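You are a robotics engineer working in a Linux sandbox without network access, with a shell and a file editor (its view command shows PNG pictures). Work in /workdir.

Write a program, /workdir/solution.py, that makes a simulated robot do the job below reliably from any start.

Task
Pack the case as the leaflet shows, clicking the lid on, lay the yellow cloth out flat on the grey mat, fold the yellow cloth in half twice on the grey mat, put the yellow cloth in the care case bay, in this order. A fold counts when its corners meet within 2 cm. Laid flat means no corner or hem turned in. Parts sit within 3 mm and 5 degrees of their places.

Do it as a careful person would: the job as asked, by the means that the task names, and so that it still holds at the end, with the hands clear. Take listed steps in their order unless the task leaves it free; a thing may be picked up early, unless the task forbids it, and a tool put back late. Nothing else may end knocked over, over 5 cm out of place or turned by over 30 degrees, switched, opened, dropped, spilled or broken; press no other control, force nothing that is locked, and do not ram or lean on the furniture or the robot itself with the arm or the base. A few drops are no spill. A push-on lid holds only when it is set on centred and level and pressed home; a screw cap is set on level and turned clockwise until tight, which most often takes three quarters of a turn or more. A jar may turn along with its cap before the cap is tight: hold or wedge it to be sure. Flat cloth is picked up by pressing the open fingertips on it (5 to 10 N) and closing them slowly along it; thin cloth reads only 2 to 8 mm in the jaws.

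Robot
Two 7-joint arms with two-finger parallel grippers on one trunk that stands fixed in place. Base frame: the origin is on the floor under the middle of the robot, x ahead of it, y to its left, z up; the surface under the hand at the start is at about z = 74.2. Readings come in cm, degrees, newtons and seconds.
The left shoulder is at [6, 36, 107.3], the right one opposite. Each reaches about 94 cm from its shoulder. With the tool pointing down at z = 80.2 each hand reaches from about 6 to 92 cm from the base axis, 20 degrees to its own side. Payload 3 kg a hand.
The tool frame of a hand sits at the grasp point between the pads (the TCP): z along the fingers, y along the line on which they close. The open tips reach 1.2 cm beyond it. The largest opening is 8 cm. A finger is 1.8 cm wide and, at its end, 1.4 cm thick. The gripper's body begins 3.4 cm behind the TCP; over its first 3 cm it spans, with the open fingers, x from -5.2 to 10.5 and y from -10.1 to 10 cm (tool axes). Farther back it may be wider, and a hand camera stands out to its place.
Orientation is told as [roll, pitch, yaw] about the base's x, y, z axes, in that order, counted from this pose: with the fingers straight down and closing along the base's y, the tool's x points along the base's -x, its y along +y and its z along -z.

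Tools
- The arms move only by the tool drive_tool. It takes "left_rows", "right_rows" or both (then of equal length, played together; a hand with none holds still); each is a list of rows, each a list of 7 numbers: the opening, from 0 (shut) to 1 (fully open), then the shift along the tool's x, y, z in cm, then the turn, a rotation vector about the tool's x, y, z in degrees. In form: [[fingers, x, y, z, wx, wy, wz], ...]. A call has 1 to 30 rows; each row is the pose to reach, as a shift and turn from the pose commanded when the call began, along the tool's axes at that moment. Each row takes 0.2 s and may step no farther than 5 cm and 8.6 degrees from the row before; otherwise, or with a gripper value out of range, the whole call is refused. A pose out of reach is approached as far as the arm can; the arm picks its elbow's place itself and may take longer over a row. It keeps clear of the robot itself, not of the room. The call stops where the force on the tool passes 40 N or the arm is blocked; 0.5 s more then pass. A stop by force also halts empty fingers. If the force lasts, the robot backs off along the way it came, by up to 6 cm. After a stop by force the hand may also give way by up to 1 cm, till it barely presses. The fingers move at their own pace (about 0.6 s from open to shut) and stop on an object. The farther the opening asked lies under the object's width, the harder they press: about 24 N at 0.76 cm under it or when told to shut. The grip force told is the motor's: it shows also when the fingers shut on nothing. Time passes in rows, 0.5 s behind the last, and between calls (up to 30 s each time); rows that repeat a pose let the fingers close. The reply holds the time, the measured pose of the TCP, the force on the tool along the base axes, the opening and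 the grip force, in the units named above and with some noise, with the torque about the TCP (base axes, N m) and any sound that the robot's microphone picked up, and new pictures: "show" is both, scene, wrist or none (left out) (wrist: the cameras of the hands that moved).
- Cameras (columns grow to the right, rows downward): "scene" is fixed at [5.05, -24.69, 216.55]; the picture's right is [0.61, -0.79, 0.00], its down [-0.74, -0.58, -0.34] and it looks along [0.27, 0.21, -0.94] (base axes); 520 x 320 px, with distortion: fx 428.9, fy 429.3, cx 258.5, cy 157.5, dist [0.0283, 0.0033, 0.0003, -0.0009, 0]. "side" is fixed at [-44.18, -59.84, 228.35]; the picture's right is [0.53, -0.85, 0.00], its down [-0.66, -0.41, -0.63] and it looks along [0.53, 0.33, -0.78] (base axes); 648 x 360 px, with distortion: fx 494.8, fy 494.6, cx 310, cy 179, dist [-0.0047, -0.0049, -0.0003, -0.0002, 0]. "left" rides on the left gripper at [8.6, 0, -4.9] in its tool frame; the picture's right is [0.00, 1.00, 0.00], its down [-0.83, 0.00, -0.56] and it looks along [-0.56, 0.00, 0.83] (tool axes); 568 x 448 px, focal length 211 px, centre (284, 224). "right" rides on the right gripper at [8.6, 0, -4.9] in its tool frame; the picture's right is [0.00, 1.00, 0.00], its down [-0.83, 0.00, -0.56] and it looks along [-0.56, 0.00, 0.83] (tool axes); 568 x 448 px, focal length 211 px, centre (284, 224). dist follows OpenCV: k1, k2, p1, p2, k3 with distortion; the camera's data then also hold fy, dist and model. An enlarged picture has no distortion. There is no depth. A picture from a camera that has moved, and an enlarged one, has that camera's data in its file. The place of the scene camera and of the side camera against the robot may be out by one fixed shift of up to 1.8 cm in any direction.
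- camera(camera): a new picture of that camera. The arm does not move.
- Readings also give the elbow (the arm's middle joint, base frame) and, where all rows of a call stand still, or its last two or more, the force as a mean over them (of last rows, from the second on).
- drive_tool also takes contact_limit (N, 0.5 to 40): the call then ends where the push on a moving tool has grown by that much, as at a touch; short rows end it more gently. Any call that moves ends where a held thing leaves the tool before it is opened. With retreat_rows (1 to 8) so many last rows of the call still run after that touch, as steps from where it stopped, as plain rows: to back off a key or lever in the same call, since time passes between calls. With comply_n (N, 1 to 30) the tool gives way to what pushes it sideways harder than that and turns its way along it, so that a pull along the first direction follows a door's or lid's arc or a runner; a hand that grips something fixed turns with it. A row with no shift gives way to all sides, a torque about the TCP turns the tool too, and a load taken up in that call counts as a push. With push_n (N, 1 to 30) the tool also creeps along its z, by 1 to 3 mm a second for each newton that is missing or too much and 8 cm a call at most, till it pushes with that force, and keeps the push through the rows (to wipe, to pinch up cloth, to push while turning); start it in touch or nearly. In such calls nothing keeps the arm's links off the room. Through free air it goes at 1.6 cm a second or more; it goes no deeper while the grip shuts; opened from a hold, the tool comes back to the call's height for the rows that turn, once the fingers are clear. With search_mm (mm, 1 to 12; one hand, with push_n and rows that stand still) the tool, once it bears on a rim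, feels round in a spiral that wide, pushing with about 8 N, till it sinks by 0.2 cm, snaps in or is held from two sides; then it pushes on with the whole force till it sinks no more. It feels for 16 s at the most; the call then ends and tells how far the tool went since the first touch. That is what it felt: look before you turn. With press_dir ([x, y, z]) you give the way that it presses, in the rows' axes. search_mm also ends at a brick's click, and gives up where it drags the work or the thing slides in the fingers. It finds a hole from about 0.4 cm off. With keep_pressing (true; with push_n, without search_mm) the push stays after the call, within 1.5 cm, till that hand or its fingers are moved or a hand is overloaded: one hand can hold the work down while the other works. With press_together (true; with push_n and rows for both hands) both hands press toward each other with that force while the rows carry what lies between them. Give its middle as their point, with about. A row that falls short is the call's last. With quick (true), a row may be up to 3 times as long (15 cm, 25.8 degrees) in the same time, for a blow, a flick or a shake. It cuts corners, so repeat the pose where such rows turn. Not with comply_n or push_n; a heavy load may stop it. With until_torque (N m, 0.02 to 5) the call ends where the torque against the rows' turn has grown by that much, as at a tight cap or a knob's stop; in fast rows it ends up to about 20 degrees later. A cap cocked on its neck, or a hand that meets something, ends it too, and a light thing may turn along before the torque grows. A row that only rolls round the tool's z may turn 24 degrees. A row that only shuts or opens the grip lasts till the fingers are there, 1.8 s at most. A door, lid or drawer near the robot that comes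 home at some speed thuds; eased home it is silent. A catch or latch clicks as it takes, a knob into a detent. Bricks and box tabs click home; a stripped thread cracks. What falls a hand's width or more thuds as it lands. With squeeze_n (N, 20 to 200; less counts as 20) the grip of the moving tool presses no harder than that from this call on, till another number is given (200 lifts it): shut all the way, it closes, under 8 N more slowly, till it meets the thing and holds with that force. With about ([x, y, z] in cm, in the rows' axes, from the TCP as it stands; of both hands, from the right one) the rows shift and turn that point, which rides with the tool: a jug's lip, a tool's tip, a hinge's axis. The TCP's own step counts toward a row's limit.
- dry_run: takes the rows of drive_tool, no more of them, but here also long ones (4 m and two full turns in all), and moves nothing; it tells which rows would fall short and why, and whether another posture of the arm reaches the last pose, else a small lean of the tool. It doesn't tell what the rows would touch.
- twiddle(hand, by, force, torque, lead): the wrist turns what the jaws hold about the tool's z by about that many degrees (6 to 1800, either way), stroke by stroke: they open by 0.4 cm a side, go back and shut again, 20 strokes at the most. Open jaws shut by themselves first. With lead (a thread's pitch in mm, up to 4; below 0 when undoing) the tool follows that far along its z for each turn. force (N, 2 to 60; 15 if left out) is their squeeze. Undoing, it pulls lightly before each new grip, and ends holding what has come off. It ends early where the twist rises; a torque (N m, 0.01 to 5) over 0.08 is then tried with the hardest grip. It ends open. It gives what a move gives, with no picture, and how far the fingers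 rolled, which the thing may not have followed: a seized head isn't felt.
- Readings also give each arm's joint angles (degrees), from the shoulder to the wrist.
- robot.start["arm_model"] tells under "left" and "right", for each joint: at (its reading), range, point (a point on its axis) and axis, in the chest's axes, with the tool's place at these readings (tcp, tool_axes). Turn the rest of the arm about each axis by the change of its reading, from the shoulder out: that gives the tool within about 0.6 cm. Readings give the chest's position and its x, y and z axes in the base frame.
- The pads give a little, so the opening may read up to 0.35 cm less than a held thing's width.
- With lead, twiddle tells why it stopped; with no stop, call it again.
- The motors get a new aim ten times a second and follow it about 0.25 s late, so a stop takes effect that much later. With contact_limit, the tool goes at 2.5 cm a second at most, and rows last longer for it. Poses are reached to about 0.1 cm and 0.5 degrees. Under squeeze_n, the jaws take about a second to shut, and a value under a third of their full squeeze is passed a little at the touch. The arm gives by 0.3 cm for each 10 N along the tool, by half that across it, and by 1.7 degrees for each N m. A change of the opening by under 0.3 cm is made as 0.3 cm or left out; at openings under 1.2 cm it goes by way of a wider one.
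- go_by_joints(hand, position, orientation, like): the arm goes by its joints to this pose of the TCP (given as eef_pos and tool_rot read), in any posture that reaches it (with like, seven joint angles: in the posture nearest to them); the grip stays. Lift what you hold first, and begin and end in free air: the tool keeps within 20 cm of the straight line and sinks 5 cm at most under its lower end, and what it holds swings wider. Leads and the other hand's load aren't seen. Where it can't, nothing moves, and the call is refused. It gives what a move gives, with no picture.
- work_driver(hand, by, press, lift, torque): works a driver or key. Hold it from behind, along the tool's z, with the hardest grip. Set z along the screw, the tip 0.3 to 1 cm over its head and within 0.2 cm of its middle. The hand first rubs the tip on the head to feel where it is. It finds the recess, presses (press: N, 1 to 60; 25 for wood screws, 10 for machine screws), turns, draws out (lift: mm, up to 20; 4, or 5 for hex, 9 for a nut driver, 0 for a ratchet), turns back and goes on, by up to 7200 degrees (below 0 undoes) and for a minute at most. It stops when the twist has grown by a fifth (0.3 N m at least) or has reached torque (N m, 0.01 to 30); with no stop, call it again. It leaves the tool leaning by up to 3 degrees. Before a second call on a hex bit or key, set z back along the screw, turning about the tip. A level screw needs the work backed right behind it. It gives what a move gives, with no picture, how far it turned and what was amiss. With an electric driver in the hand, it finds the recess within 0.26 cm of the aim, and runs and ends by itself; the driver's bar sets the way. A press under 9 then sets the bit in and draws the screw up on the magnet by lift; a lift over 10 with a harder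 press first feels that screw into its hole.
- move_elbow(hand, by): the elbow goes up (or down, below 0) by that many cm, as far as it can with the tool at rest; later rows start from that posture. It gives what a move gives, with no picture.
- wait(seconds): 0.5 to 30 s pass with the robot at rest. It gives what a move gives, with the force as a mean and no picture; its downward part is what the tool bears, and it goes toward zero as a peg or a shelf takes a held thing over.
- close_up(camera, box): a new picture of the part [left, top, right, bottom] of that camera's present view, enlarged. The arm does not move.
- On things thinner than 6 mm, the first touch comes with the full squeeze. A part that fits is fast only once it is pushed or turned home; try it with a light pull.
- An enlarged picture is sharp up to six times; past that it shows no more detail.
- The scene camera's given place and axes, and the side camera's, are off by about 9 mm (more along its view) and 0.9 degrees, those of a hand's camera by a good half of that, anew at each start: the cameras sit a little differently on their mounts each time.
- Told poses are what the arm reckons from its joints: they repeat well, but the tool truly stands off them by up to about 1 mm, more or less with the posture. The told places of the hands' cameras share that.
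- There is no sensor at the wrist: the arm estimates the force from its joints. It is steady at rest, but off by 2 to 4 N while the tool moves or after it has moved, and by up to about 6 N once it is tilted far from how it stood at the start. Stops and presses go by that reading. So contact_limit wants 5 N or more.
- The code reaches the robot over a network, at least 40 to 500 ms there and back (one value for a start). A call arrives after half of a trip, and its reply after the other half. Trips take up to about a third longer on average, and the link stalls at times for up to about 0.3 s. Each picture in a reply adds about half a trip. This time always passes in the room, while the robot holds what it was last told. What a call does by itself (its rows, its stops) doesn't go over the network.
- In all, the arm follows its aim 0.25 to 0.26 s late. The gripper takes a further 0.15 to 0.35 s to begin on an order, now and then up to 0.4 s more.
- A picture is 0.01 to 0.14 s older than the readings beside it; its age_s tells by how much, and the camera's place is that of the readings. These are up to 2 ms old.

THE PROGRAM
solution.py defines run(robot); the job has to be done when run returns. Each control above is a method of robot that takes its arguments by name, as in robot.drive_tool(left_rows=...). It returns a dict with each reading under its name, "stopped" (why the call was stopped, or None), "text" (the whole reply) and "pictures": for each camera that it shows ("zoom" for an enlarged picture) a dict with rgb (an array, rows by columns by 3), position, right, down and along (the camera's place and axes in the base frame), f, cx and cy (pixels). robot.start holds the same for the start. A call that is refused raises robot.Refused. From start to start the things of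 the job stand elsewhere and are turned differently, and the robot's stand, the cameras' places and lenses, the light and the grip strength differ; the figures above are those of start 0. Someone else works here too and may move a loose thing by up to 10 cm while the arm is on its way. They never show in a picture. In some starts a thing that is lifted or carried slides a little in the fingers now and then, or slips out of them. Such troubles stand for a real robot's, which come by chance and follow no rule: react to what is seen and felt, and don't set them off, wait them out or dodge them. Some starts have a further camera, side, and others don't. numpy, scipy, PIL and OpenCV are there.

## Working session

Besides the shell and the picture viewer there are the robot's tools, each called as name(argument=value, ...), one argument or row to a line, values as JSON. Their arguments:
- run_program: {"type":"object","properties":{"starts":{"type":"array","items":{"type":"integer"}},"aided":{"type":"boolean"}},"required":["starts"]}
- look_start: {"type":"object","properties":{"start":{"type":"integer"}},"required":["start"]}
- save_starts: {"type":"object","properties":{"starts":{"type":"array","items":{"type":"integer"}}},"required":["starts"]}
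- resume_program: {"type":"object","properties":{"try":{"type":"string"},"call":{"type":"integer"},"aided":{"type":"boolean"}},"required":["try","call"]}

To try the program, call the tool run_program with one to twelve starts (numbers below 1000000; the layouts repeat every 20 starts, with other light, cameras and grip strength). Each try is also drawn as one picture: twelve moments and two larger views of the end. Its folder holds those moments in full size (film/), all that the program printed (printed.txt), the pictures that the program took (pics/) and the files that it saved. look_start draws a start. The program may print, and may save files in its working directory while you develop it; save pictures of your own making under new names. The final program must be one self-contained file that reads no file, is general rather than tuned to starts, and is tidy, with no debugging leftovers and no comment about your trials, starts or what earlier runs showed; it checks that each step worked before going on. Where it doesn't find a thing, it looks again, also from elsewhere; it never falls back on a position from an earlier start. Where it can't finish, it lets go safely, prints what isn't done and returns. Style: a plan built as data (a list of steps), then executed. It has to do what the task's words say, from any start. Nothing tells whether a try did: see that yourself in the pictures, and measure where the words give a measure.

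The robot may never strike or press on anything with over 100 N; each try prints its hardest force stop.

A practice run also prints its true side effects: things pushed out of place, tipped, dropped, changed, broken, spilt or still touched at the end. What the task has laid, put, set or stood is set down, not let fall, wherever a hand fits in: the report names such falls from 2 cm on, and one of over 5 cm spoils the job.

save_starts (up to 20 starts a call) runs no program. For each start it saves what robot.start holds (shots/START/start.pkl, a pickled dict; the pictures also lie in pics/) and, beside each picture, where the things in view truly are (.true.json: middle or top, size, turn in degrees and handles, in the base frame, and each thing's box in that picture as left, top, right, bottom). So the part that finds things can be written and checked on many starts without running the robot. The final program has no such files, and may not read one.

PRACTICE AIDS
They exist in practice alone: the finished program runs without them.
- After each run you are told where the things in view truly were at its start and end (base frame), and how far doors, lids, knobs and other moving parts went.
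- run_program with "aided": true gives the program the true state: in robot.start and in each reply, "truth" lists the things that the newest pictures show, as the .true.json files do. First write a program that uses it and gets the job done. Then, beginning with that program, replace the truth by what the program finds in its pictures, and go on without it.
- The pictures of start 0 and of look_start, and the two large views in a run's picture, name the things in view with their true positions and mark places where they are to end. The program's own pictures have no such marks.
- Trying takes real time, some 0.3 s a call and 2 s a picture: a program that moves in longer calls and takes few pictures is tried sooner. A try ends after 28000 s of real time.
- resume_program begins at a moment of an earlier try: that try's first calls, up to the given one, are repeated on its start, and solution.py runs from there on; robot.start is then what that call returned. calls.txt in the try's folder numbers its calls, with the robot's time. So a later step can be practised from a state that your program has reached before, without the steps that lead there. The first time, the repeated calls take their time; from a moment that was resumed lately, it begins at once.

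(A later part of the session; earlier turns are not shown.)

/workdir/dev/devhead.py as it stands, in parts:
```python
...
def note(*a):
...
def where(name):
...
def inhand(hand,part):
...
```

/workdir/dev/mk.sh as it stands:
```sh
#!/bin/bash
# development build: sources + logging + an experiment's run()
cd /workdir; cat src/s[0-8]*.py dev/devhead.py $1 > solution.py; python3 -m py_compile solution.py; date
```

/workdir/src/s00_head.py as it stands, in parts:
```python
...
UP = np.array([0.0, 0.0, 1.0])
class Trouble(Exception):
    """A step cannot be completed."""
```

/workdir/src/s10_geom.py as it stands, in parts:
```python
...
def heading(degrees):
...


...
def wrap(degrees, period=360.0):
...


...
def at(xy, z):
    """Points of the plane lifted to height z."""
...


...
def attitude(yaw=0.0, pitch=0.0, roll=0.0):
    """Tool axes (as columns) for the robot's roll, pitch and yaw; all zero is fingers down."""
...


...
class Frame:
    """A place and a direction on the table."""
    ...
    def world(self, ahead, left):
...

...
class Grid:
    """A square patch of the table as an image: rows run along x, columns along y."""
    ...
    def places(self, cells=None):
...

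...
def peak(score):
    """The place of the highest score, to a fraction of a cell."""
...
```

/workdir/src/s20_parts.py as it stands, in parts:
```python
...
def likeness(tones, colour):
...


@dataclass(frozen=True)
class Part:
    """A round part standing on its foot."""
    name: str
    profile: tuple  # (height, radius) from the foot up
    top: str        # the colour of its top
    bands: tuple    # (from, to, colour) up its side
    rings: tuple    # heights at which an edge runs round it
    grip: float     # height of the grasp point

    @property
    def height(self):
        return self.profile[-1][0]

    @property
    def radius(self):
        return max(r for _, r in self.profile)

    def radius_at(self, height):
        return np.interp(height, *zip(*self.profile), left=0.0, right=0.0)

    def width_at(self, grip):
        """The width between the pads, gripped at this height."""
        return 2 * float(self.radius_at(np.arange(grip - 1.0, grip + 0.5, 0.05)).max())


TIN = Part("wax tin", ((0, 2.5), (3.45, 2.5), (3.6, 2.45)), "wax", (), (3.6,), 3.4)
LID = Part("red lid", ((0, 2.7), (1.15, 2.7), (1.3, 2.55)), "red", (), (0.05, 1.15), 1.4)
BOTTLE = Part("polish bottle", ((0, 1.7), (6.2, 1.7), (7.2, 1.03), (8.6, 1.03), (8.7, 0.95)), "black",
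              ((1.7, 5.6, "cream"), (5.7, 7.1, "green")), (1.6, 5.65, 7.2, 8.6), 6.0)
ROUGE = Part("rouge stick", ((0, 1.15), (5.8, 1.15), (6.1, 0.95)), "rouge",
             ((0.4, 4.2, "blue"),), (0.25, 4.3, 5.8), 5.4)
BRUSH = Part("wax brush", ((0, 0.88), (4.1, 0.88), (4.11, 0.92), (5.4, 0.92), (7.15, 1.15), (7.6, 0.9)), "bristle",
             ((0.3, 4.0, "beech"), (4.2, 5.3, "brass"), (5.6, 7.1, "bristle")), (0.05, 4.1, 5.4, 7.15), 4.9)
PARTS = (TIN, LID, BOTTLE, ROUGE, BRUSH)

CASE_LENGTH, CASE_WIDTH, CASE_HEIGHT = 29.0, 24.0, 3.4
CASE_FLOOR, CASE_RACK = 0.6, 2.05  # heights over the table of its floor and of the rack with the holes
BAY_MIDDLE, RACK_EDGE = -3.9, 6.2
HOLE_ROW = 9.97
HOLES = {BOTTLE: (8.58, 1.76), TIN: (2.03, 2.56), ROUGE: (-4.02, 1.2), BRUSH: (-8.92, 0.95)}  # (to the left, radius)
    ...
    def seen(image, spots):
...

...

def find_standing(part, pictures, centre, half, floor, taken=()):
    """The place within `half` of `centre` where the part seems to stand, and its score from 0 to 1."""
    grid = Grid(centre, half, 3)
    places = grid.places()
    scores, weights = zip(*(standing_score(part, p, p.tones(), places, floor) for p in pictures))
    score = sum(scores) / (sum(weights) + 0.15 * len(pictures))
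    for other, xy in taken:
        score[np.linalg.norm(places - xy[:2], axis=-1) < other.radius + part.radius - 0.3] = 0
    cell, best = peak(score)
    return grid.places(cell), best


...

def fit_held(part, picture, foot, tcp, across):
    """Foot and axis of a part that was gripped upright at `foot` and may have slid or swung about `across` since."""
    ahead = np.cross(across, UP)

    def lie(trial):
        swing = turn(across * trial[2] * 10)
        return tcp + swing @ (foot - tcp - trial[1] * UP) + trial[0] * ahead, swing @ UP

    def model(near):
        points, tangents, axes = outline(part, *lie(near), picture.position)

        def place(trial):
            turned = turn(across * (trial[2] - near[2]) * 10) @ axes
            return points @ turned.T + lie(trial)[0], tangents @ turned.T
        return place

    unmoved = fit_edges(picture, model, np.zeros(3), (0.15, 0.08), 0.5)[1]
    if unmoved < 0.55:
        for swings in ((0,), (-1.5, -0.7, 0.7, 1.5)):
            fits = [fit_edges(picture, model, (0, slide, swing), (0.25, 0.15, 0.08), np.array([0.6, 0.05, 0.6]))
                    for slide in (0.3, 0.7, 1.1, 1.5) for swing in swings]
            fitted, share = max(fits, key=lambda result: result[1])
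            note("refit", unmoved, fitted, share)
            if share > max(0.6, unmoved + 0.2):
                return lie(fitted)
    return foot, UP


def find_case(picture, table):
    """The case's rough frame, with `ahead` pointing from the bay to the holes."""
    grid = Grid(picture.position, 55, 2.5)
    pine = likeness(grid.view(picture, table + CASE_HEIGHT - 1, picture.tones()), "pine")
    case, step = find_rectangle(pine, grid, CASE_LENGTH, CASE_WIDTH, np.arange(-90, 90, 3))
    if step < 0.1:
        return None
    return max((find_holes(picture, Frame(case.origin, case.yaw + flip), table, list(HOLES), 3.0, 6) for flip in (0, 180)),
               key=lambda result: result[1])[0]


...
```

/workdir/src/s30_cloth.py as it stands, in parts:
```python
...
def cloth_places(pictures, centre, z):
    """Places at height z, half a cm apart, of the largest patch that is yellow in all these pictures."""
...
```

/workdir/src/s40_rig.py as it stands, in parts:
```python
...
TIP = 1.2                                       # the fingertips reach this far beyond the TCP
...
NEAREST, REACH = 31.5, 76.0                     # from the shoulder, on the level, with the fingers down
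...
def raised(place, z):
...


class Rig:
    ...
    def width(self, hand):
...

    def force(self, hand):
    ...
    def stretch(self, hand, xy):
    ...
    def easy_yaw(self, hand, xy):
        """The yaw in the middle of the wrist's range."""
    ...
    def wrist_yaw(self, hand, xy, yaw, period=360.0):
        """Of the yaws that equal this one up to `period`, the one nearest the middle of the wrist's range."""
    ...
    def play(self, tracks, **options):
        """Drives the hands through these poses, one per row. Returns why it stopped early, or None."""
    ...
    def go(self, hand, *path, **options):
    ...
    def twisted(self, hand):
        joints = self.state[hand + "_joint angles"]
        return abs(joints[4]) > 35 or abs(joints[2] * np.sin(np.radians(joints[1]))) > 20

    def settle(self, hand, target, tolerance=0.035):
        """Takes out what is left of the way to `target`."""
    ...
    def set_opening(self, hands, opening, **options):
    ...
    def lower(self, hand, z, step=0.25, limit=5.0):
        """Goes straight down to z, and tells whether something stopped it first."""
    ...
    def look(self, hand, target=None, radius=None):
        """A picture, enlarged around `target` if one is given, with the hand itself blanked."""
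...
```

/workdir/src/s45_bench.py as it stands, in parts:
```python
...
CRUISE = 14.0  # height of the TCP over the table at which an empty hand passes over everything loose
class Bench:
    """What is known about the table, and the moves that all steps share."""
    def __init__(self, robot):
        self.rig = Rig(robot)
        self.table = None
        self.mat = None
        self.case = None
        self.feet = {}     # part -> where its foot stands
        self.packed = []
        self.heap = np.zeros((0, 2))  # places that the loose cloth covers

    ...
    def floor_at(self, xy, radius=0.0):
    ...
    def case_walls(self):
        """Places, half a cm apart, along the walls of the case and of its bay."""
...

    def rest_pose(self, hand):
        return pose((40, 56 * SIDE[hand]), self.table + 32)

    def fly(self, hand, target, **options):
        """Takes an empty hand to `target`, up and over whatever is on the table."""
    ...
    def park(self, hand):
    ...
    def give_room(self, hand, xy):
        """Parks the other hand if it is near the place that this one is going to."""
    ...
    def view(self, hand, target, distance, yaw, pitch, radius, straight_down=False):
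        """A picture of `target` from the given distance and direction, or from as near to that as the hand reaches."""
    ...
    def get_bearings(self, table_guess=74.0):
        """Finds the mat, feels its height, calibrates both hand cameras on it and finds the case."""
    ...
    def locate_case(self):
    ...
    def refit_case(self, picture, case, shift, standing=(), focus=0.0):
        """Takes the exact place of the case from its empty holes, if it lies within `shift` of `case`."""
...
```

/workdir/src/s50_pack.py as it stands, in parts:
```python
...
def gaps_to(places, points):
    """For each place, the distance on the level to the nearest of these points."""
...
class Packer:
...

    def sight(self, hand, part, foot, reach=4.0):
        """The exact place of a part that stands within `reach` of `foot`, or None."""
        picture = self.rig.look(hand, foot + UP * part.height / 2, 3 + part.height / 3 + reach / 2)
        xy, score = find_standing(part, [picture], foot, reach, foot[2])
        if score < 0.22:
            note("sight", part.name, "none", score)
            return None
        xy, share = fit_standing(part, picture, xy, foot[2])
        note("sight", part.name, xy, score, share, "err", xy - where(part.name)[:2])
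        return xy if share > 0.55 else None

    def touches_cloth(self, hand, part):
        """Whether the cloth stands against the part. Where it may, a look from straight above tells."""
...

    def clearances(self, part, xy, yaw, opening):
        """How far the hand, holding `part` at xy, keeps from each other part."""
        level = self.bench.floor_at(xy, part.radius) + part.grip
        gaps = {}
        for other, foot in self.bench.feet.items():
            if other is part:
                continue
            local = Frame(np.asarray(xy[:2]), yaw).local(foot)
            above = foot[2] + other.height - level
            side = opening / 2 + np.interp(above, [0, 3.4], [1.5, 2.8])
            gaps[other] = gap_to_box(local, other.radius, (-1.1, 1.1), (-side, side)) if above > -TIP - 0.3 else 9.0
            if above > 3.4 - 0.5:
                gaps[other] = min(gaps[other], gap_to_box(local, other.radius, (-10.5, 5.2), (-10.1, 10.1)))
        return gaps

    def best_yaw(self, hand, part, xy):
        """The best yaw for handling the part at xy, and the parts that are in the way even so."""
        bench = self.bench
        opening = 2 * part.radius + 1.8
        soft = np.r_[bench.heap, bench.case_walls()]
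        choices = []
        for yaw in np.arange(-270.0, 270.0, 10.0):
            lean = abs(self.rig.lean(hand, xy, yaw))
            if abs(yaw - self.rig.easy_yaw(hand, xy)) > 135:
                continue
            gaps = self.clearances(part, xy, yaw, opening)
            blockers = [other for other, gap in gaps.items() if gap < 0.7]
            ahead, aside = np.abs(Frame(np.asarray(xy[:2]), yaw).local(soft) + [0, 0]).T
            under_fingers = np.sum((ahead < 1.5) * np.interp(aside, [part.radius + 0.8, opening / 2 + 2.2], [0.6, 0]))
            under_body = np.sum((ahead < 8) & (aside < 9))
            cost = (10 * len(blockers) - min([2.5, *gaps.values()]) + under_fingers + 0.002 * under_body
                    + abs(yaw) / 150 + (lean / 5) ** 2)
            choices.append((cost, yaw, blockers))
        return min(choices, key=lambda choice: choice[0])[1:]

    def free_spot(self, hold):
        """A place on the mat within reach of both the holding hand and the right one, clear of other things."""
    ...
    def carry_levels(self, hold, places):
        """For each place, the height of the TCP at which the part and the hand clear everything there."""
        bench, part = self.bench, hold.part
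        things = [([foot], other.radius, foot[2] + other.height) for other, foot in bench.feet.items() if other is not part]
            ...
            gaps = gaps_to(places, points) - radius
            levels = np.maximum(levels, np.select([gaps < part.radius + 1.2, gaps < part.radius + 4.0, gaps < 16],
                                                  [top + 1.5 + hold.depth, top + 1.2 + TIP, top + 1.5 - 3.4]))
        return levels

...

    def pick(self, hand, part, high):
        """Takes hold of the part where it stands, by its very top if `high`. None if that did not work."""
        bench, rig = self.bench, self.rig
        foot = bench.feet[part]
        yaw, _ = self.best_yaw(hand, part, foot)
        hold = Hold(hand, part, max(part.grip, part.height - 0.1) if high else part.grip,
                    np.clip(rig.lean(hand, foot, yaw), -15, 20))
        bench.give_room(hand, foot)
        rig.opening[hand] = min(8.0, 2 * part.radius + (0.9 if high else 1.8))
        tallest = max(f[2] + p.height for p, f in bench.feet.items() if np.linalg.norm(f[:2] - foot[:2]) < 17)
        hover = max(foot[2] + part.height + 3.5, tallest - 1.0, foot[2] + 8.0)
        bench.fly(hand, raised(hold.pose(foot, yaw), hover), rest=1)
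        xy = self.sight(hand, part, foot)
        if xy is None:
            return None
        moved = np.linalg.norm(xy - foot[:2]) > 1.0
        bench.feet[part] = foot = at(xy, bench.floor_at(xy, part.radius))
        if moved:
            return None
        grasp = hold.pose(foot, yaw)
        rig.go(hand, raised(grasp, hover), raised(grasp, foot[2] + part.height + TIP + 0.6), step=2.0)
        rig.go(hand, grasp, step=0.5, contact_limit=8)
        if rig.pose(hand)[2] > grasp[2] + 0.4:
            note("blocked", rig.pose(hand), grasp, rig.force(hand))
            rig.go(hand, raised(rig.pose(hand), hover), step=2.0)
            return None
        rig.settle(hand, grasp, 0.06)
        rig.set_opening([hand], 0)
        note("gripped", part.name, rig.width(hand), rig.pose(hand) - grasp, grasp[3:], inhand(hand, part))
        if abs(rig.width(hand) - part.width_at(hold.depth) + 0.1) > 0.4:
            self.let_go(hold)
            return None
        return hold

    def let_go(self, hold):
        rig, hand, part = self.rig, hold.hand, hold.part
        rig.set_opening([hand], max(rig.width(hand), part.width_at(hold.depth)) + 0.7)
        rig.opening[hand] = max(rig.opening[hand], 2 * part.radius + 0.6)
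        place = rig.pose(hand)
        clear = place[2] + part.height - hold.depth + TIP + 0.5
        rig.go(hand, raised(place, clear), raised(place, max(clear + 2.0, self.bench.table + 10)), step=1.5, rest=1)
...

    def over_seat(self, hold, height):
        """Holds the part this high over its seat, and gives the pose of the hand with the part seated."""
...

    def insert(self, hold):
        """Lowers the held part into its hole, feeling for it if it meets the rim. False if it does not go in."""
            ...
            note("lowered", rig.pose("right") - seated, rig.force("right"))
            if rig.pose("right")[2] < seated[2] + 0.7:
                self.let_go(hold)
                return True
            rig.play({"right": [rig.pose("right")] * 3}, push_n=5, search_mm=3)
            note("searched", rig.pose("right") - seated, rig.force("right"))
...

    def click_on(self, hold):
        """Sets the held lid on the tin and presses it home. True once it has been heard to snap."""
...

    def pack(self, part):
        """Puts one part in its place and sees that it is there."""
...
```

```bash
cd /workdir && python3 - <<'EOF'
import re,glob,numpy as np
dev=[]
for f in glob.glob('runs/009_*/log.txt')+glob.glob('runs/013_*/log.txt'):
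    for l in open(f):
        if ' held ' in l and "'true'" in l:
            v=np.array([float(x) for x in re.search(r"'true', array\(\[(.*?)\]",l).group(1).split(',')]); t=int(re.search(r"tilt': (\d+)",l).group(1)); dev.append((abs(v[2]),abs(v[0]),t,f[5:17],l[17:30]))
print(len(dev),sorted(dev)[-5:],sorted(dev,key=lambda d:d[2])[-4:])
p='src/s20_parts.py'; s=open(p).read()
a=s.index('def fit_held'); b=s.index('def find_case')
s=s[:a]+'''def find_lying(part, pictures, centre, half, floor):
    """Where a tall part seems to lie on its side: its grasp point, the bearing from its top to its foot, and a score."""
    grid = Grid(centre, half, 3)
    stripes = [*part.bands, (part.bands[-1][1] + 0.2, part.height - 0.1, part.top)][:3]
    tones = np.array([grid.view(picture, floor + part.lying_height, picture.tones()) for picture in pictures])
    shown = np.isfinite(tones[..., 0]).sum(0)
    maps = [(np.nan_to_num(likeness(tones, colour)).sum(0) / np.maximum(shown, 1.3)).astype(np.float32)
            for _, _, colour in stripes]
    offsets = Grid((0, 0), 7.5, grid.density).places()
    best = (None, 0.0, -1.0)
    for yaw in np.arange(0.0, 360.0, 6.0):
        local = Frame(np.zeros(2), yaw).local(offsets)
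        heights = part.grip - local[..., 0]
        out = np.abs(local[..., 1]) - part.radius_at(heights)
        scores = []
        for (low, high, _), image in zip(stripes, maps):
            level = (heights > low) & (heights < high)
            inside, outside = level & (out < -0.15), level & (out > 0.3) & (out < 1.0)
            scores.append(cv2.filter2D(image, -1, (inside / inside.sum() - 0.6 * outside / outside.sum()).astype(np.float32)))
        cell, score = peak((np.mean(scores, 0) + np.min(scores, 0)) / 2)
        if score > best[2]:
            best = (grid.places(cell), float(yaw), score)
    return best


'''+s[b:]
s=s.replace('''    def width_at(self, grip):''','''    @property
    def lying_height(self):
        return float(self.radius_at(2.0))

    def width_at(self, grip):''')
s=s.replace('''def find_standing(part, pictures, centre, half, floor, taken=()):
    """The place within `half` of `centre` where the part seems to stand, and its score from 0 to 1."""''','''def find_standing(part, pictures, centre, half, floor, taken=()):
    """The place within `half` of `centre` where the part seems to stand, and its score from 0 to 1.

    `taken` lists (place, radius) of discs where it cannot be.
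    """''')
s=s.replace('''    for other, xy in taken:
        score[np.linalg.norm(places - xy[:2], axis=-1) < other.radius + part.radius - 0.3] = 0
''','''    for xy, radius in taken:
        score[np.linalg.norm(places - xy[:2], axis=-1) < radius + part.radius - 0.3] = 0
''')
s=s.replace('''(0.05, 4.1, 5.4, 7.15), 4.9)''','''(0.05, 4.1, 5.4, 7.15), 5.0)''')
open(p,'w').write(s)

p='src/s40_rig.py'; s=open(p).read()
s=s.replace('''        joints = self.state[hand + "_joint angles"]
        return abs(joints[4]) > 35 or abs(joints[2] * np.sin(np.radians(joints[1]))) > 20
''','''        return abs(self.state[hand + "_joint angles"][4]) > 60
''')
open(p,'w').write(s)

p='src/s45_bench.py'; s=open(p).read()
s=s.replace('''        self.packed = []
''','''        self.lying = {}    # part -> bearing from its top to its foot; `feet` then holds its grasp point
        self.packed = []
''')
s=s.replace('''    def rest_pose(self''','''    def hand_for(self, xy):
        return "right" if self.rig.stretch("right", xy) < REACH else "left"

    def rest_pose(self''')
open(p,'w').write(s)

p='src/s50_pack.py'; s=open(p).read()
a=s.index('@dataclass'); b=s.index('    def sight(')
s=s[:a]+'''@dataclass
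class Hold:
    """A part in a hand: the hand's pitch, how far the part hangs below the TCP, and how far it reaches out."""
    hand: str
    part: Part
    pitch: float
    depth: float
    radius: float
    width: float = 0.0

    def pose(self, base, yaw):
        """The pose of the hand that puts the part's underside there."""
        return pose(base, base[2] + self.depth, yaw, self.pitch)


class Packer:
    """Puts the parts into the case. The right hand serves the case; the left hands parts over by way of the mat."""

    def __init__(self, bench):
        self.bench, self.rig = bench, bench.rig
        self.mistaken = {part: [] for part in PARTS}  # places where a closer look did not find the part

    # looking

    def survey(self, parts=PARTS, near=None):
        """Finds these parts, standing or lying. It looks around `near` first, then from more sides until all are seen."""
        bench = self.bench
        views = [(hand, bench.mat.world(ahead, left), yaw) for hand, ahead, left, yaw in (
            ("left", -4, 34, 0), ("left", -6, 30, -75), ("right", -6, -6, 40), ("right", -4, -28, 0),
            ("left", -10, 38, 40), ("left", 4, 30, -130), ("right", -4, -14, -30), ("right", -12, -2, 110))]
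        if near is not None:
            hand = "left" if self.rig.stretch("right", near) > REACH - 14 else "right"
            views = [(hand, near, self.rig.easy_yaw(hand, near) + 45 * side) for side in (1, -1)] + views
        for part in parts:
            bench.feet.pop(part, None)
            bench.lying.pop(part, None)
        pictures = []
        for hand, target, yaw in views:
            pictures.append(bench.view(hand, at(target, bench.table), 38, yaw, 12, 25))
            if len(pictures) < 2:
                continue
            heap = cloth_places(pictures, bench.mat.world(0.0, 25.0), bench.table + 1.5)
            bench.heap = heap if len(heap) > 0.7 * len(bench.heap) else bench.heap
            for part in sorted(set(parts) - set(bench.feet), key=(LID, TIN, BOTTLE, ROUGE, BRUSH).index):
                self.spot(part, pictures, *((near, 18) if near is not None and len(pictures) == 2
                                            else (bench.mat.world(-2.0, 5.0), 55)))
            if len(bench.feet) == len(PARTS):
                return
        raise Trouble("not found: " + ", ".join(part.name for part in PARTS if part not in bench.feet))

    def spot(self, part, pictures, centre, half):
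        """Notes where the part is, if these pictures show it plainly."""
        bench = self.bench
        taken = [(foot, other.radius) for other, foot in bench.feet.items()] + [(xy, 0.5) for xy in self.mistaken[part]]
        xy, score = find_standing(part, pictures, centre, half, bench.table, taken)
        note("survey", part.name, xy, score)
        if part.bands and score < 0.6:
            grasp, yaw, lying = find_lying(part, pictures, centre, half, bench.table)
            note("   lying", grasp, yaw, lying)
            if lying > max(score, 0.4):
                xy, score, bench.lying[part] = grasp, lying, yaw
        if score > (0.58 if part is TIN and gaps_to(xy, bench.heap) < 1 and len(pictures) < 4 else 0.4):
            bench.feet[part] = at(xy, bench.floor_at(xy, part.radius))

'''+s[b:]
s=s.replace('''    def clearances(self, part, xy, yaw, opening):
        """How far the hand, holding `part` at xy, keeps from each other part."""
        level = self.bench.floor_at(xy, part.radius) + part.grip
''','''    def clearances(self, part, xy, yaw, opening):
        """How far the hand, holding `part` at xy, keeps from each other part."""
        level = self.bench.floor_at(xy, part.radius) + (TIP + 0.3 if part in self.bench.lying else part.grip)
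''')
s=s.replace('''        for yaw in np.arange(-270.0, 270.0, 10.0):
            lean = abs(self.rig.lean(hand, xy, yaw))
            if abs(yaw - self.rig.easy_yaw(hand, xy)) > 135:
''','''        for yaw in bench.lying[part] + np.arange(-720, 360, 180) if part in bench.lying else np.arange(-270.0, 270.0, 10.0):
            lean = abs(self.rig.lean(hand, xy, yaw))
            if abs(yaw - self.rig.easy_yaw(hand, xy)) > 135:
''')
s=s.replace(".local(soft) + [0, 0]).T",".local(soft)).T")
s=s.replace('''[gaps < part.radius + 1.2, gaps < part.radius + 4.0, gaps < 16]''','''[gaps < hold.radius + 1.2, gaps < part.radius + 4.0, gaps < 16]''')
a=s.index('    def pick('); b=s.index('    def over_seat')
s=s[:a]+'''    def pick(self, hand, part, high):
        """Takes hold of the part where it stands, by its very top if `high`. None if that did not work."""
        bench, rig = self.bench, self.rig
        foot = bench.feet[part]
        yaw, _ = self.best_yaw(hand, part, foot)
        depth = max(part.grip, part.height - 0.1) if high else part.grip
        hold = Hold(hand, part, np.clip(rig.lean(hand, foot, yaw), -15, 20), depth, part.radius, part.width_at(depth))
        bench.give_room(hand, foot)
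        rig.opening[hand] = min(8.0, 2 * part.radius + (0.9 if high else 1.8))
        tallest = max(f[2] + p.height for p, f in bench.feet.items() if np.linalg.norm(f[:2] - foot[:2]) < 17)
        hover = max(foot[2] + part.height + 3.5, tallest - 1.0, foot[2] + 8.0)
        bench.fly(hand, raised(hold.pose(foot, yaw), hover), rest=1)
        xy = self.sight(hand, part, foot)
        if xy is None:
            self.mistaken[part].append(foot)
            self.survey([part], foot[:2])
            return None
        self.mistaken[part].clear()
        bench.feet[part] = at(xy, bench.floor_at(xy, part.radius))
        if np.linalg.norm(xy - foot[:2]) > 1.0:
            return None
        return self.close_on(hold, hold.pose(bench.feet[part], yaw), part.height - depth)

    def close_on(self, hold, grasp, proud):
        """Comes down on a part that stands `proud` over the pose `grasp`, and grips it. None if that did not work."""
        rig, hand = self.rig, hold.hand
        hover = rig.pose(hand)[2]
        rig.go(hand, raised(grasp, hover), raised(grasp, grasp[2] + proud + TIP + 0.6), step=2.0)
        rig.go(hand, grasp, step=0.5, contact_limit=8)
        if rig.pose(hand)[2] < grasp[2] + 0.4:
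            rig.settle(hand, grasp, 0.06)
            rig.set_opening([hand], 0)
            note("gripped", hold.part.name, rig.width(hand), rig.pose(hand) - grasp, grasp[3:], inhand(hand, hold.part))
            if abs(rig.width(hand) - hold.width + 0.1) < 0.4:
                return hold
            rig.set_opening([hand], hold.width + 1.0)
        note("blocked", rig.pose(hand), grasp, rig.force(hand))
        rig.go(hand, raised(rig.pose(hand), hover), step=2.0)
        self.survey([hold.part], grasp[:2])
        return None

    def let_go(self, hold):
        rig, hand, part = self.rig, hold.hand, hold.part
        rig.set_opening([hand], max(rig.width(hand), hold.width) + 0.7)
        rig.opening[hand] = max(rig.opening[hand], 2 * part.radius + 0.6)
        place = rig.pose(hand)
        clear = place[2] + part.height - hold.depth + TIP + 0.5
        rig.go(hand, raised(place, clear), raised(place, max(clear + 2.0, self.bench.table + 10)), step=1.5, rest=1)

    def kept(self, hold):
        """Whether the part is still in the fingers. If it is not, it is looked for."""
        rig, hand = self.rig, hold.hand
        if rig.state["stopped"]:
            rig.play({hand: [rig.pose(hand)] * 3})
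        if rig.width(hand) > hold.width - 0.8:
            return True
        place = rig.pose(hand)
        note("LOST", hold.part.name, place, inhand(hand, hold.part))
        rig.go(hand, raised(place, self.bench.table + CRUISE + 3), step=2.0)
        self.survey([hold.part], place[:2])
        return False

    def carry(self, hold, target):
        """Takes the held part to the pose `target`, no higher than is needed. False if it got lost on the way."""
        rig, hand = self.rig, hold.hand
        for extra in (0.0, 3.0):
            start = rig.pose(hand)
            path = np.linspace(start, target, 2 + int(np.linalg.norm(target[:2] - start[:2])))
            apart = np.linalg.norm(path[:, None, :2] - path[:, :2], axis=-1)
            path[:, 2] = (self.carry_levels(hold, path) - 0.8 * np.maximum(apart - 2.5, 0)).max(1) + extra
            stopped = (rig.go(hand, path[0], step=1.5, smooth=True)
                       or rig.go(hand, *path, target, step=2.0, smooth=True, rest=1))
            if not self.kept(hold):
                return False
            if not stopped:
                note("held", hold.part.name, inhand(hand, hold.part))
                return True
        raise Trouble(f"the way with the {hold.part.name} is blocked")

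    def set_down(self, hold, spot=None, yaw=None):
        """Puts the held part on the mat, by default on a free spot. False if it got lost on the way."""
        bench, rig, hand = self.bench, self.rig, hold.hand
        spot = at(self.free_spot(hold) if spot is None else spot, bench.mat_top)
        yaw = self.best_yaw(hand, hold.part, spot)[0] if yaw is None else yaw
        bench.give_room(hand, spot)
        if not self.carry(hold, hold.pose(spot + UP * 1.8, yaw)):
            return False
        rig.lower(hand, spot[2] + hold.depth - 0.4, step=0.2)
        self.let_go(hold)
        bench.feet[hold.part] = spot
        return True

    def stand_up(self, part):
        """One step toward standing a fallen part up: it is laid on the mat foot to the robot, and from there raised."""
        bench, rig = self.bench, self.rig
        hand = bench.hand_for(bench.feet[part])
        rig.opening[hand] = 2 * part.radius + 2.0
        above = bench.view(hand, bench.feet[part], 22, self.best_yaw(hand, part, bench.feet[part])[0], 10, 10, True)
        xy, bearing_to_foot, score = find_lying(part, [above], bench.feet[part], 10, bench.feet[part][2])
        note("lying", part.name, xy, bearing_to_foot, score, where(part.name))
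        if score < 0.25:
            self.survey([part], xy)
            return
        bench.feet[part], bench.lying[part] = at(xy, bench.floor_at(xy)), bearing_to_foot
        spots = bench.mat.world(*np.meshgrid(np.arange(0.0, 11, 2), np.arange(-6.0, 11, 2))).reshape(-1, 2)
        things = np.r_[bench.heap, bench.case_walls(), [f[:2] for p, f in bench.feet.items() if p is not part]]
        room = gaps_to(spots[:, None] - np.outer([0, 6, 12, 18], [1, 0]), things).min(1)
        spot = spots[np.argmax(np.minimum(room, 13) - np.maximum(rig.stretch(hand, spots) - REACH + 8, 0))]
        backward = rig.wrist_yaw(hand, spot, 180.0)
        ready = np.linalg.norm(xy - spot) < 3 and abs(wrap(bearing_to_foot - 180)) < 15
        yaw = backward + wrap(bearing_to_foot - 180) if ready else self.best_yaw(hand, part, xy)[0]
        hold = Hold(hand, part, -20.0 if ready else 0.0, max(part.lying_height, TIP + 0.4), part.grip, 2 * part.lying_height)
        grasp = hold.pose(bench.feet[part], yaw)
        bench.fly(hand, raised(grasp, bench.table + 11))
        if not self.close_on(hold, grasp, 2 * part.radius - hold.depth):
            return
        if not ready:
            if self.set_down(hold, spot, rig.wrist_yaw(hand, spot, 180 + yaw - bearing_to_foot)):
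                bench.lying[part] = 180.0
            return
        upright = pose(xy, bench.mat_top + part.grip + 1.5, yaw, hold.pitch + 90)
        rig.go(hand, raised(grasp, upright[2]), upright, step=1.5, rest=1)
        if self.kept(hold):
            rig.lower(hand, upright[2] - 2.2, step=0.15)
            rig.set_opening([hand], rig.opening[hand] + hold.width + 2.0)
            back = rig.pose(hand) + np.r_[-5 * attitude(*upright[3:])[:, 2], 0, 0, 0]
            rig.go(hand, back, raised(back, bench.table + 20), pose(back, bench.table + 20, yaw), step=2.0)
            del bench.lying[part]

    def fetch(self, part):
        """Gets the part into the right hand, first moving aside whatever stands in the way."""
        bench = self.bench
        wanted = [part]
        for _ in range(20):
            current = wanted[-1]
            hand = bench.hand_for(bench.feet[current])
            tangled = current not in bench.lying and self.touches_cloth(hand, current)
            blockers = [other for other in self.best_yaw(hand, current, bench.feet[current])[1]
                        if other not in wanted and other not in bench.packed]
            if blockers:
                wanted.append(max(blockers, key=lambda other: other.height))
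            elif current in bench.lying:
                self.stand_up(current)
            elif hold := self.pick(hand, current, tangled):
                if current is part and hand == "right" and not tangled:
                    return hold
                if self.set_down(hold) and current is not part:
                    wanted.pop()
                if tangled:
                    bench.heap = bench.heap[:0]
                    self.survey([])
        raise Trouble(f"the {part.name} could not be picked up")

    def line_up(self, hold):
        """Brings the held part next to its seat and takes the case's exact place. False if the part got lost."""
        bench, part = self.bench, hold.part
        for _ in range(3):
            hover = bench.table + (CASE_FLOOR + TIN.height + 1.8 if part is LID else CASE_HEIGHT + 1.5)
            beyond = at(bench.seat(part)[:2] + 2.5 * heading(bench.case.yaw), hover)
            if not self.carry(hold, hold.pose(beyond, bench.case.yaw)):
                return False
            standing = [(part, beyond)] + [(p, bench.seat(p)) for p in bench.packed]
            picture = self.rig.look("right", at(bench.seat(part), bench.table + CASE_RACK), 10.0)
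            focus = bench.case.local(bench.seat(part))[1]
            if any(bench.refit_case(picture, bench.case, shift, standing, focus) for shift in (0, 1.5)):
                return True
            self.rig.go("right", raised(self.rig.pose("right"), bench.table + CRUISE + hold.depth + 3), step=2.0)
            bench.locate_case()
        raise Trouble("the holes of the case were not seen")

'''+s[b:]
a=s.index('    def pack(self')
s=s[:a]+'''    def seated(self, part):
        """Whether the part is seen standing in its seat."""
        seat = self.bench.seat(part)
        xy = self.sight("right", part, seat, 1.0)
        note("seated", part.name, None if xy is None else xy - seat[:2])
        return xy is not None and np.linalg.norm(xy - seat[:2]) < 0.6

    def pack(self, part):
        """Puts one part in its place and sees that it is there."""
        bench = self.bench
        for _ in range(8):
            hold = self.fetch(part)
            if not self.line_up(hold):
                continue
            placed = self.click_on(hold) if part is LID else self.insert(hold)
            if placed and self.seated(part):
                bench.feet[part] = bench.seat(part)
                bench.packed.append(part)
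                return
            if placed or part is LID:
                self.survey([part], bench.seat(part)[:2])
            elif self.set_down(hold):
                bench.locate_case()
        raise Trouble(f"the {part.name} did not go into its place")


'''
s=s.replace('''            if rig.pose("right")[2] < seated[2] + 0.7:
                self.let_go(hold)
                return True
''','''            if rig.pose("right")[2] < seated[2] + 0.7 or rig.width("right") < hold.width - 0.8:
                self.let_go(hold)
                return True
''')
open(p,'w').write(s)
EOF
cat > dev/x_lie.py <<'EOF'
def knock(pk,part,direction):
    """dev: lay a part on its side by tilting it in the hand and letting go"""
    bench,rig=pk.bench,pk.rig
    hold=pk.fetch(part); spot=bench.mat.world(-4.,direction/20.)
    pk.carry(hold,hold.pose(at(spot,bench.mat_top+1.5),direction))
    rig.go('right',pose(spot,bench.mat_top+hold.depth+0.3,direction,-30),rest=1); rig.set_opening(['right'],7); rig.go('right',pose(spot,95,direction),step=2)
    pk.survey([part],spot)
def run(robot):
    bench=Bench(robot); pk=Packer(bench)
    bench.get_bearings(); bench.locate_case(); pk.survey()
    try:
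        for k,part in enumerate(PARTS):
            if part.bands: knock(pk,part,(0,70,-40,130,30,-70)[(k+int(bench.mat.origin[0]/5+.5))%6])
            pk.pack(part)
    except Trouble as e:
        note('TROUBLE',e); print('TROUBLE',e)
    bench.park('right'); bench.park('left')
EOF
dev/mk.sh dev/x_lie.py
```

```text
120 [(np.float64(2.63), np.float64(0.12), 0, '013_start5/l', 'wax brush 5.0'), (np.float64(3.35), np.float64(1.08), 0, '013_start13/', ' stopped in r'), (np.float64(3.56), np.float64(1.76), 90, '013_start9/l', ' stopped in r'), (np.float64(4.65), np.float64(0.04), 0, '013_start9/l', ' stopped in r'), (np.float64(6.12), np.float64(0.23), 0, '013_start13/', ' stopped in r')] [(np.float64(0.0), np.float64(0.04), 1, '013_start5/l', 'wax brush 0.0'), (np.float64(0.05), np.float64(0.02), 2, '009_start5/l', 'wax brush [-0'), (np.float64(0.11), np.float64(0.07), 3, '009_start17/', 'red lid [ 0.0'), (np.float64(3.56), np.float64(1.76), 90, '013_start9/l', ' stopped in r')]
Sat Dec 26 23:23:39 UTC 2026
```

run_program(
  starts=[8,9,13,17],
  aided=true,
)

```text
start 8: the program ran to its end; ended at 599 s after 257 calls; force stops 0; side effects: none; picture: runs/014_start8/film.png
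truly, at the start (base frame, cm): polish bottle middle [39.2, 32.9, 78.4], turned -4.0 degrees; wax tin middle [33.6, 7.4, 75.8], turned 56.0 degrees; rouge stick middle [29.1, 17.1, 77.0], turned -134.0 degrees; wax brush middle [47.7, 32.6, 77.8], turned -133.0 degrees; red lid middle [42.6, 18.6, 74.6], turned -93.0 degrees; yellow cloth middle [57.7, 19.0, 76.3], its own corners [[51.4, 28.2, 74.1], [56.8, 20.8, 74.3], [68.1, 16.8, 74.1], [57.9, 16.8, 81.8]], 21% lying open; grey mat top [46.0, -13.5, 74.2], turned -90.0 degrees; care case bay top [39.1, -46.0, 74.6], turned -90.0 degrees; leaflet middle [77.4, -39.4, 87.3], turned -101.0 degrees; pine care case middle [43.0, -46.0, 75.7], turned -90.0 degrees
truly, at the end (base frame, cm): polish bottle middle [53.3, -37.5, 78.9], turned 111.0 degrees; wax tin middle [53.3, -44.1, 76.4], turned 58.0 degrees; rouge stick middle [53.1, -50.2, 77.6], turned 43.0 degrees; wax brush middle [41.4, -12.1, 75.2], turned -20.0 degrees; red lid middle [53.3, -44.1, 77.9], turned -88.0 degrees; yellow cloth middle [57.7, 19.0, 76.3], its own corners [[51.4, 28.2, 74.1], [56.8, 20.8, 74.3], [68.1, 16.8, 74.1], [57.9, 16.8, 81.8]], 21% lying open; grey mat top [46.0, -13.5, 74.2], turned -90.0 degrees; care case bay top [39.3, -45.9, 74.6], turned -91.0 degrees; pine care case middle [43.2, -46.0, 75.7], turned -91.0 degrees
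TROUBLE not found: wax brush

start 9: the program ran to its end; ended at 560 s after 239 calls; force stops 0; side effects: none; picture: runs/014_start9/film.png
truly, at the start (base frame, cm): polish bottle middle [40.4, 23.8, 78.4], turned 100.0 degrees; wax tin middle [47.0, 28.5, 75.8], turned -73.0 degrees; rouge stick middle [34.4, 29.4, 77.0], turned -168.0 degrees; wax brush middle [43.3, 14.0, 77.8], turned 32.0 degrees; red lid middle [34.7, 15.5, 74.6], turned -28.0 degrees; yellow cloth middle [60.4, 25.2, 75.9], its own corners [[56.3, 37.2, 74.6], [55.5, 27.4, 74.9], [69.6, 20.4, 74.1], [68.9, 21.9, 74.1]], 23% lying open; grey mat top [51.0, -8.5, 74.2], turned -90.0 degrees; care case bay top [44.1, -41.0, 74.6], turned -90.0 degrees; leaflet middle [79.9, -34.2, 87.3], turned -104.0 degrees; pine care case middle [48.0, -41.0, 75.7], turned -90.0 degrees
truly, at the end (base frame, cm): polish bottle middle [58.0, -32.4, 78.9], turned -86.0 degrees; wax tin middle [58.1, -39.0, 76.4], turned 68.0 degrees; rouge stick middle [58.0, -45.1, 77.6], turned -58.0 degrees; wax brush middle [45.9, -9.2, 75.2], turned 45.0 degrees; red lid middle [58.1, -39.0, 77.9], turned -50.0 degrees; yellow cloth middle [60.4, 25.2, 75.9], its own corners [[56.3, 37.2, 74.6], [55.5, 27.4, 74.9], [69.6, 20.4, 74.1], [68.9, 21.9, 74.1]], 23% lying open; grey mat top [51.0, -8.5, 74.2], turned -90.0 degrees; care case bay top [44.1, -41.0, 74.6], turned -90.0 degrees; pine care case middle [48.0, -41.0, 75.7], turned -90.0 degrees
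TROUBLE not found: wax brush

start 13: the program ran to its end; ended at 671 s after 266 calls; force stops 0; side effects: none; picture: runs/014_start13/film.png
truly, at the start (base frame, cm): polish bottle middle [32.5, 25.7, 78.4], turned 39.0 degrees; wax tin middle [42.6, 24.5, 75.8], turned -93.0 degrees; rouge stick middle [42.9, 16.0, 77.0], turned -110.0 degrees; wax brush middle [37.6, 39.8, 77.8], turned 138.0 degrees; red lid middle [32.1, 14.4, 74.6], turned -24.0 degrees; yellow cloth middle [58.2, 23.9, 75.8], its own corners [[57.1, 35.4, 74.1], [58.5, 25.4, 74.1], [68.5, 18.0, 74.1], [52.2, 15.5, 74.2]], 31% lying open; grey mat top [51.0, -8.5, 74.2], turned -90.0 degrees; care case bay top [44.1, -41.0, 74.6], turned -90.0 degrees; leaflet middle [82.8, -30.1, 87.3], turned -88.0 degrees; pine care case middle [48.0, -41.0, 75.7], turned -90.0 degrees
truly, at the end (base frame, cm): polish bottle middle [57.9, -32.3, 78.9], turned -152.0 degrees; wax tin middle [58.0, -38.9, 76.4], turned 116.0 degrees; rouge stick middle [57.9, -45.0, 77.6], turned 34.0 degrees; wax brush middle [45.4, -9.1, 75.2], turned 52.0 degrees; red lid middle [58.0, -38.9, 77.9], turned -74.0 degrees; yellow cloth middle [58.2, 23.9, 75.8], its own corners [[57.1, 35.4, 74.1], [58.5, 25.4, 74.1], [68.5, 18.0, 74.1], [52.2, 15.5, 74.2]], 31% lying open; grey mat top [51.0, -8.5, 74.2], turned -90.0 degrees; care case bay top [44.1, -40.9, 74.6], turned -90.0 degrees; pine care case middle [48.0, -40.9, 75.7], turned -90.0 degrees
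TROUBLE not found: wax brush

start 17: the program ran to its end; ended at 288 s after 117 calls; force stops 0; side effects: none; picture: runs/014_start17/film.png
truly, at the start (base frame, cm): polish bottle middle [51.5, 10.8, 78.4], turned -168.0 degrees; wax tin middle [41.4, 16.5, 75.8], turned 177.0 degrees; rouge stick middle [42.0, 5.9, 77.0], turned -105.0 degrees; wax brush middle [46.0, 28.5, 77.8], turned 4.0 degrees; red lid middle [51.6, 1.7, 74.8], turned 53.0 degrees; yellow cloth middle [67.3, 19.4, 75.7], its own corners [[66.4, 30.3, 74.1], [64.6, 21.2, 74.1], [78.0, 12.3, 74.1], [56.1, 14.7, 74.1]], 33% lying open; grey mat top [61.0, -18.5, 74.2], turned -90.0 degrees; care case bay top [54.1, -51.0, 74.6], turned -90.0 degrees; pine care case middle [58.0, -51.0, 75.7], turned -90.0 degrees; leaflet middle [90.6, -32.6, 87.3], turned -92.0 degrees
truly, at the end (base frame, cm): polish bottle middle [54.9, -19.1, 75.9], turned -127.0 degrees; wax tin middle [68.1, -49.0, 76.4], turned -162.0 degrees; rouge stick middle [42.0, 5.9, 77.0], turned -105.0 degrees; wax brush middle [46.0, 28.5, 77.8], turned 4.0 degrees; red lid middle [68.1, -49.0, 77.9], turned -56.0 degrees; yellow cloth middle [67.3, 19.4, 75.7], its own corners [[66.4, 30.3, 74.1], [64.6, 21.2, 74.1], [78.0, 12.3, 74.1], [56.1, 14.7, 74.1]], 33% lying open; grey mat top [61.0, -18.5, 74.2], turned -90.0 degrees; care case bay top [54.1, -51.0, 74.6], turned -90.0 degrees; pine care case middle [58.0, -51.0, 75.7], turned -90.0 degrees
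TROUBLE not found: polish bottle
```

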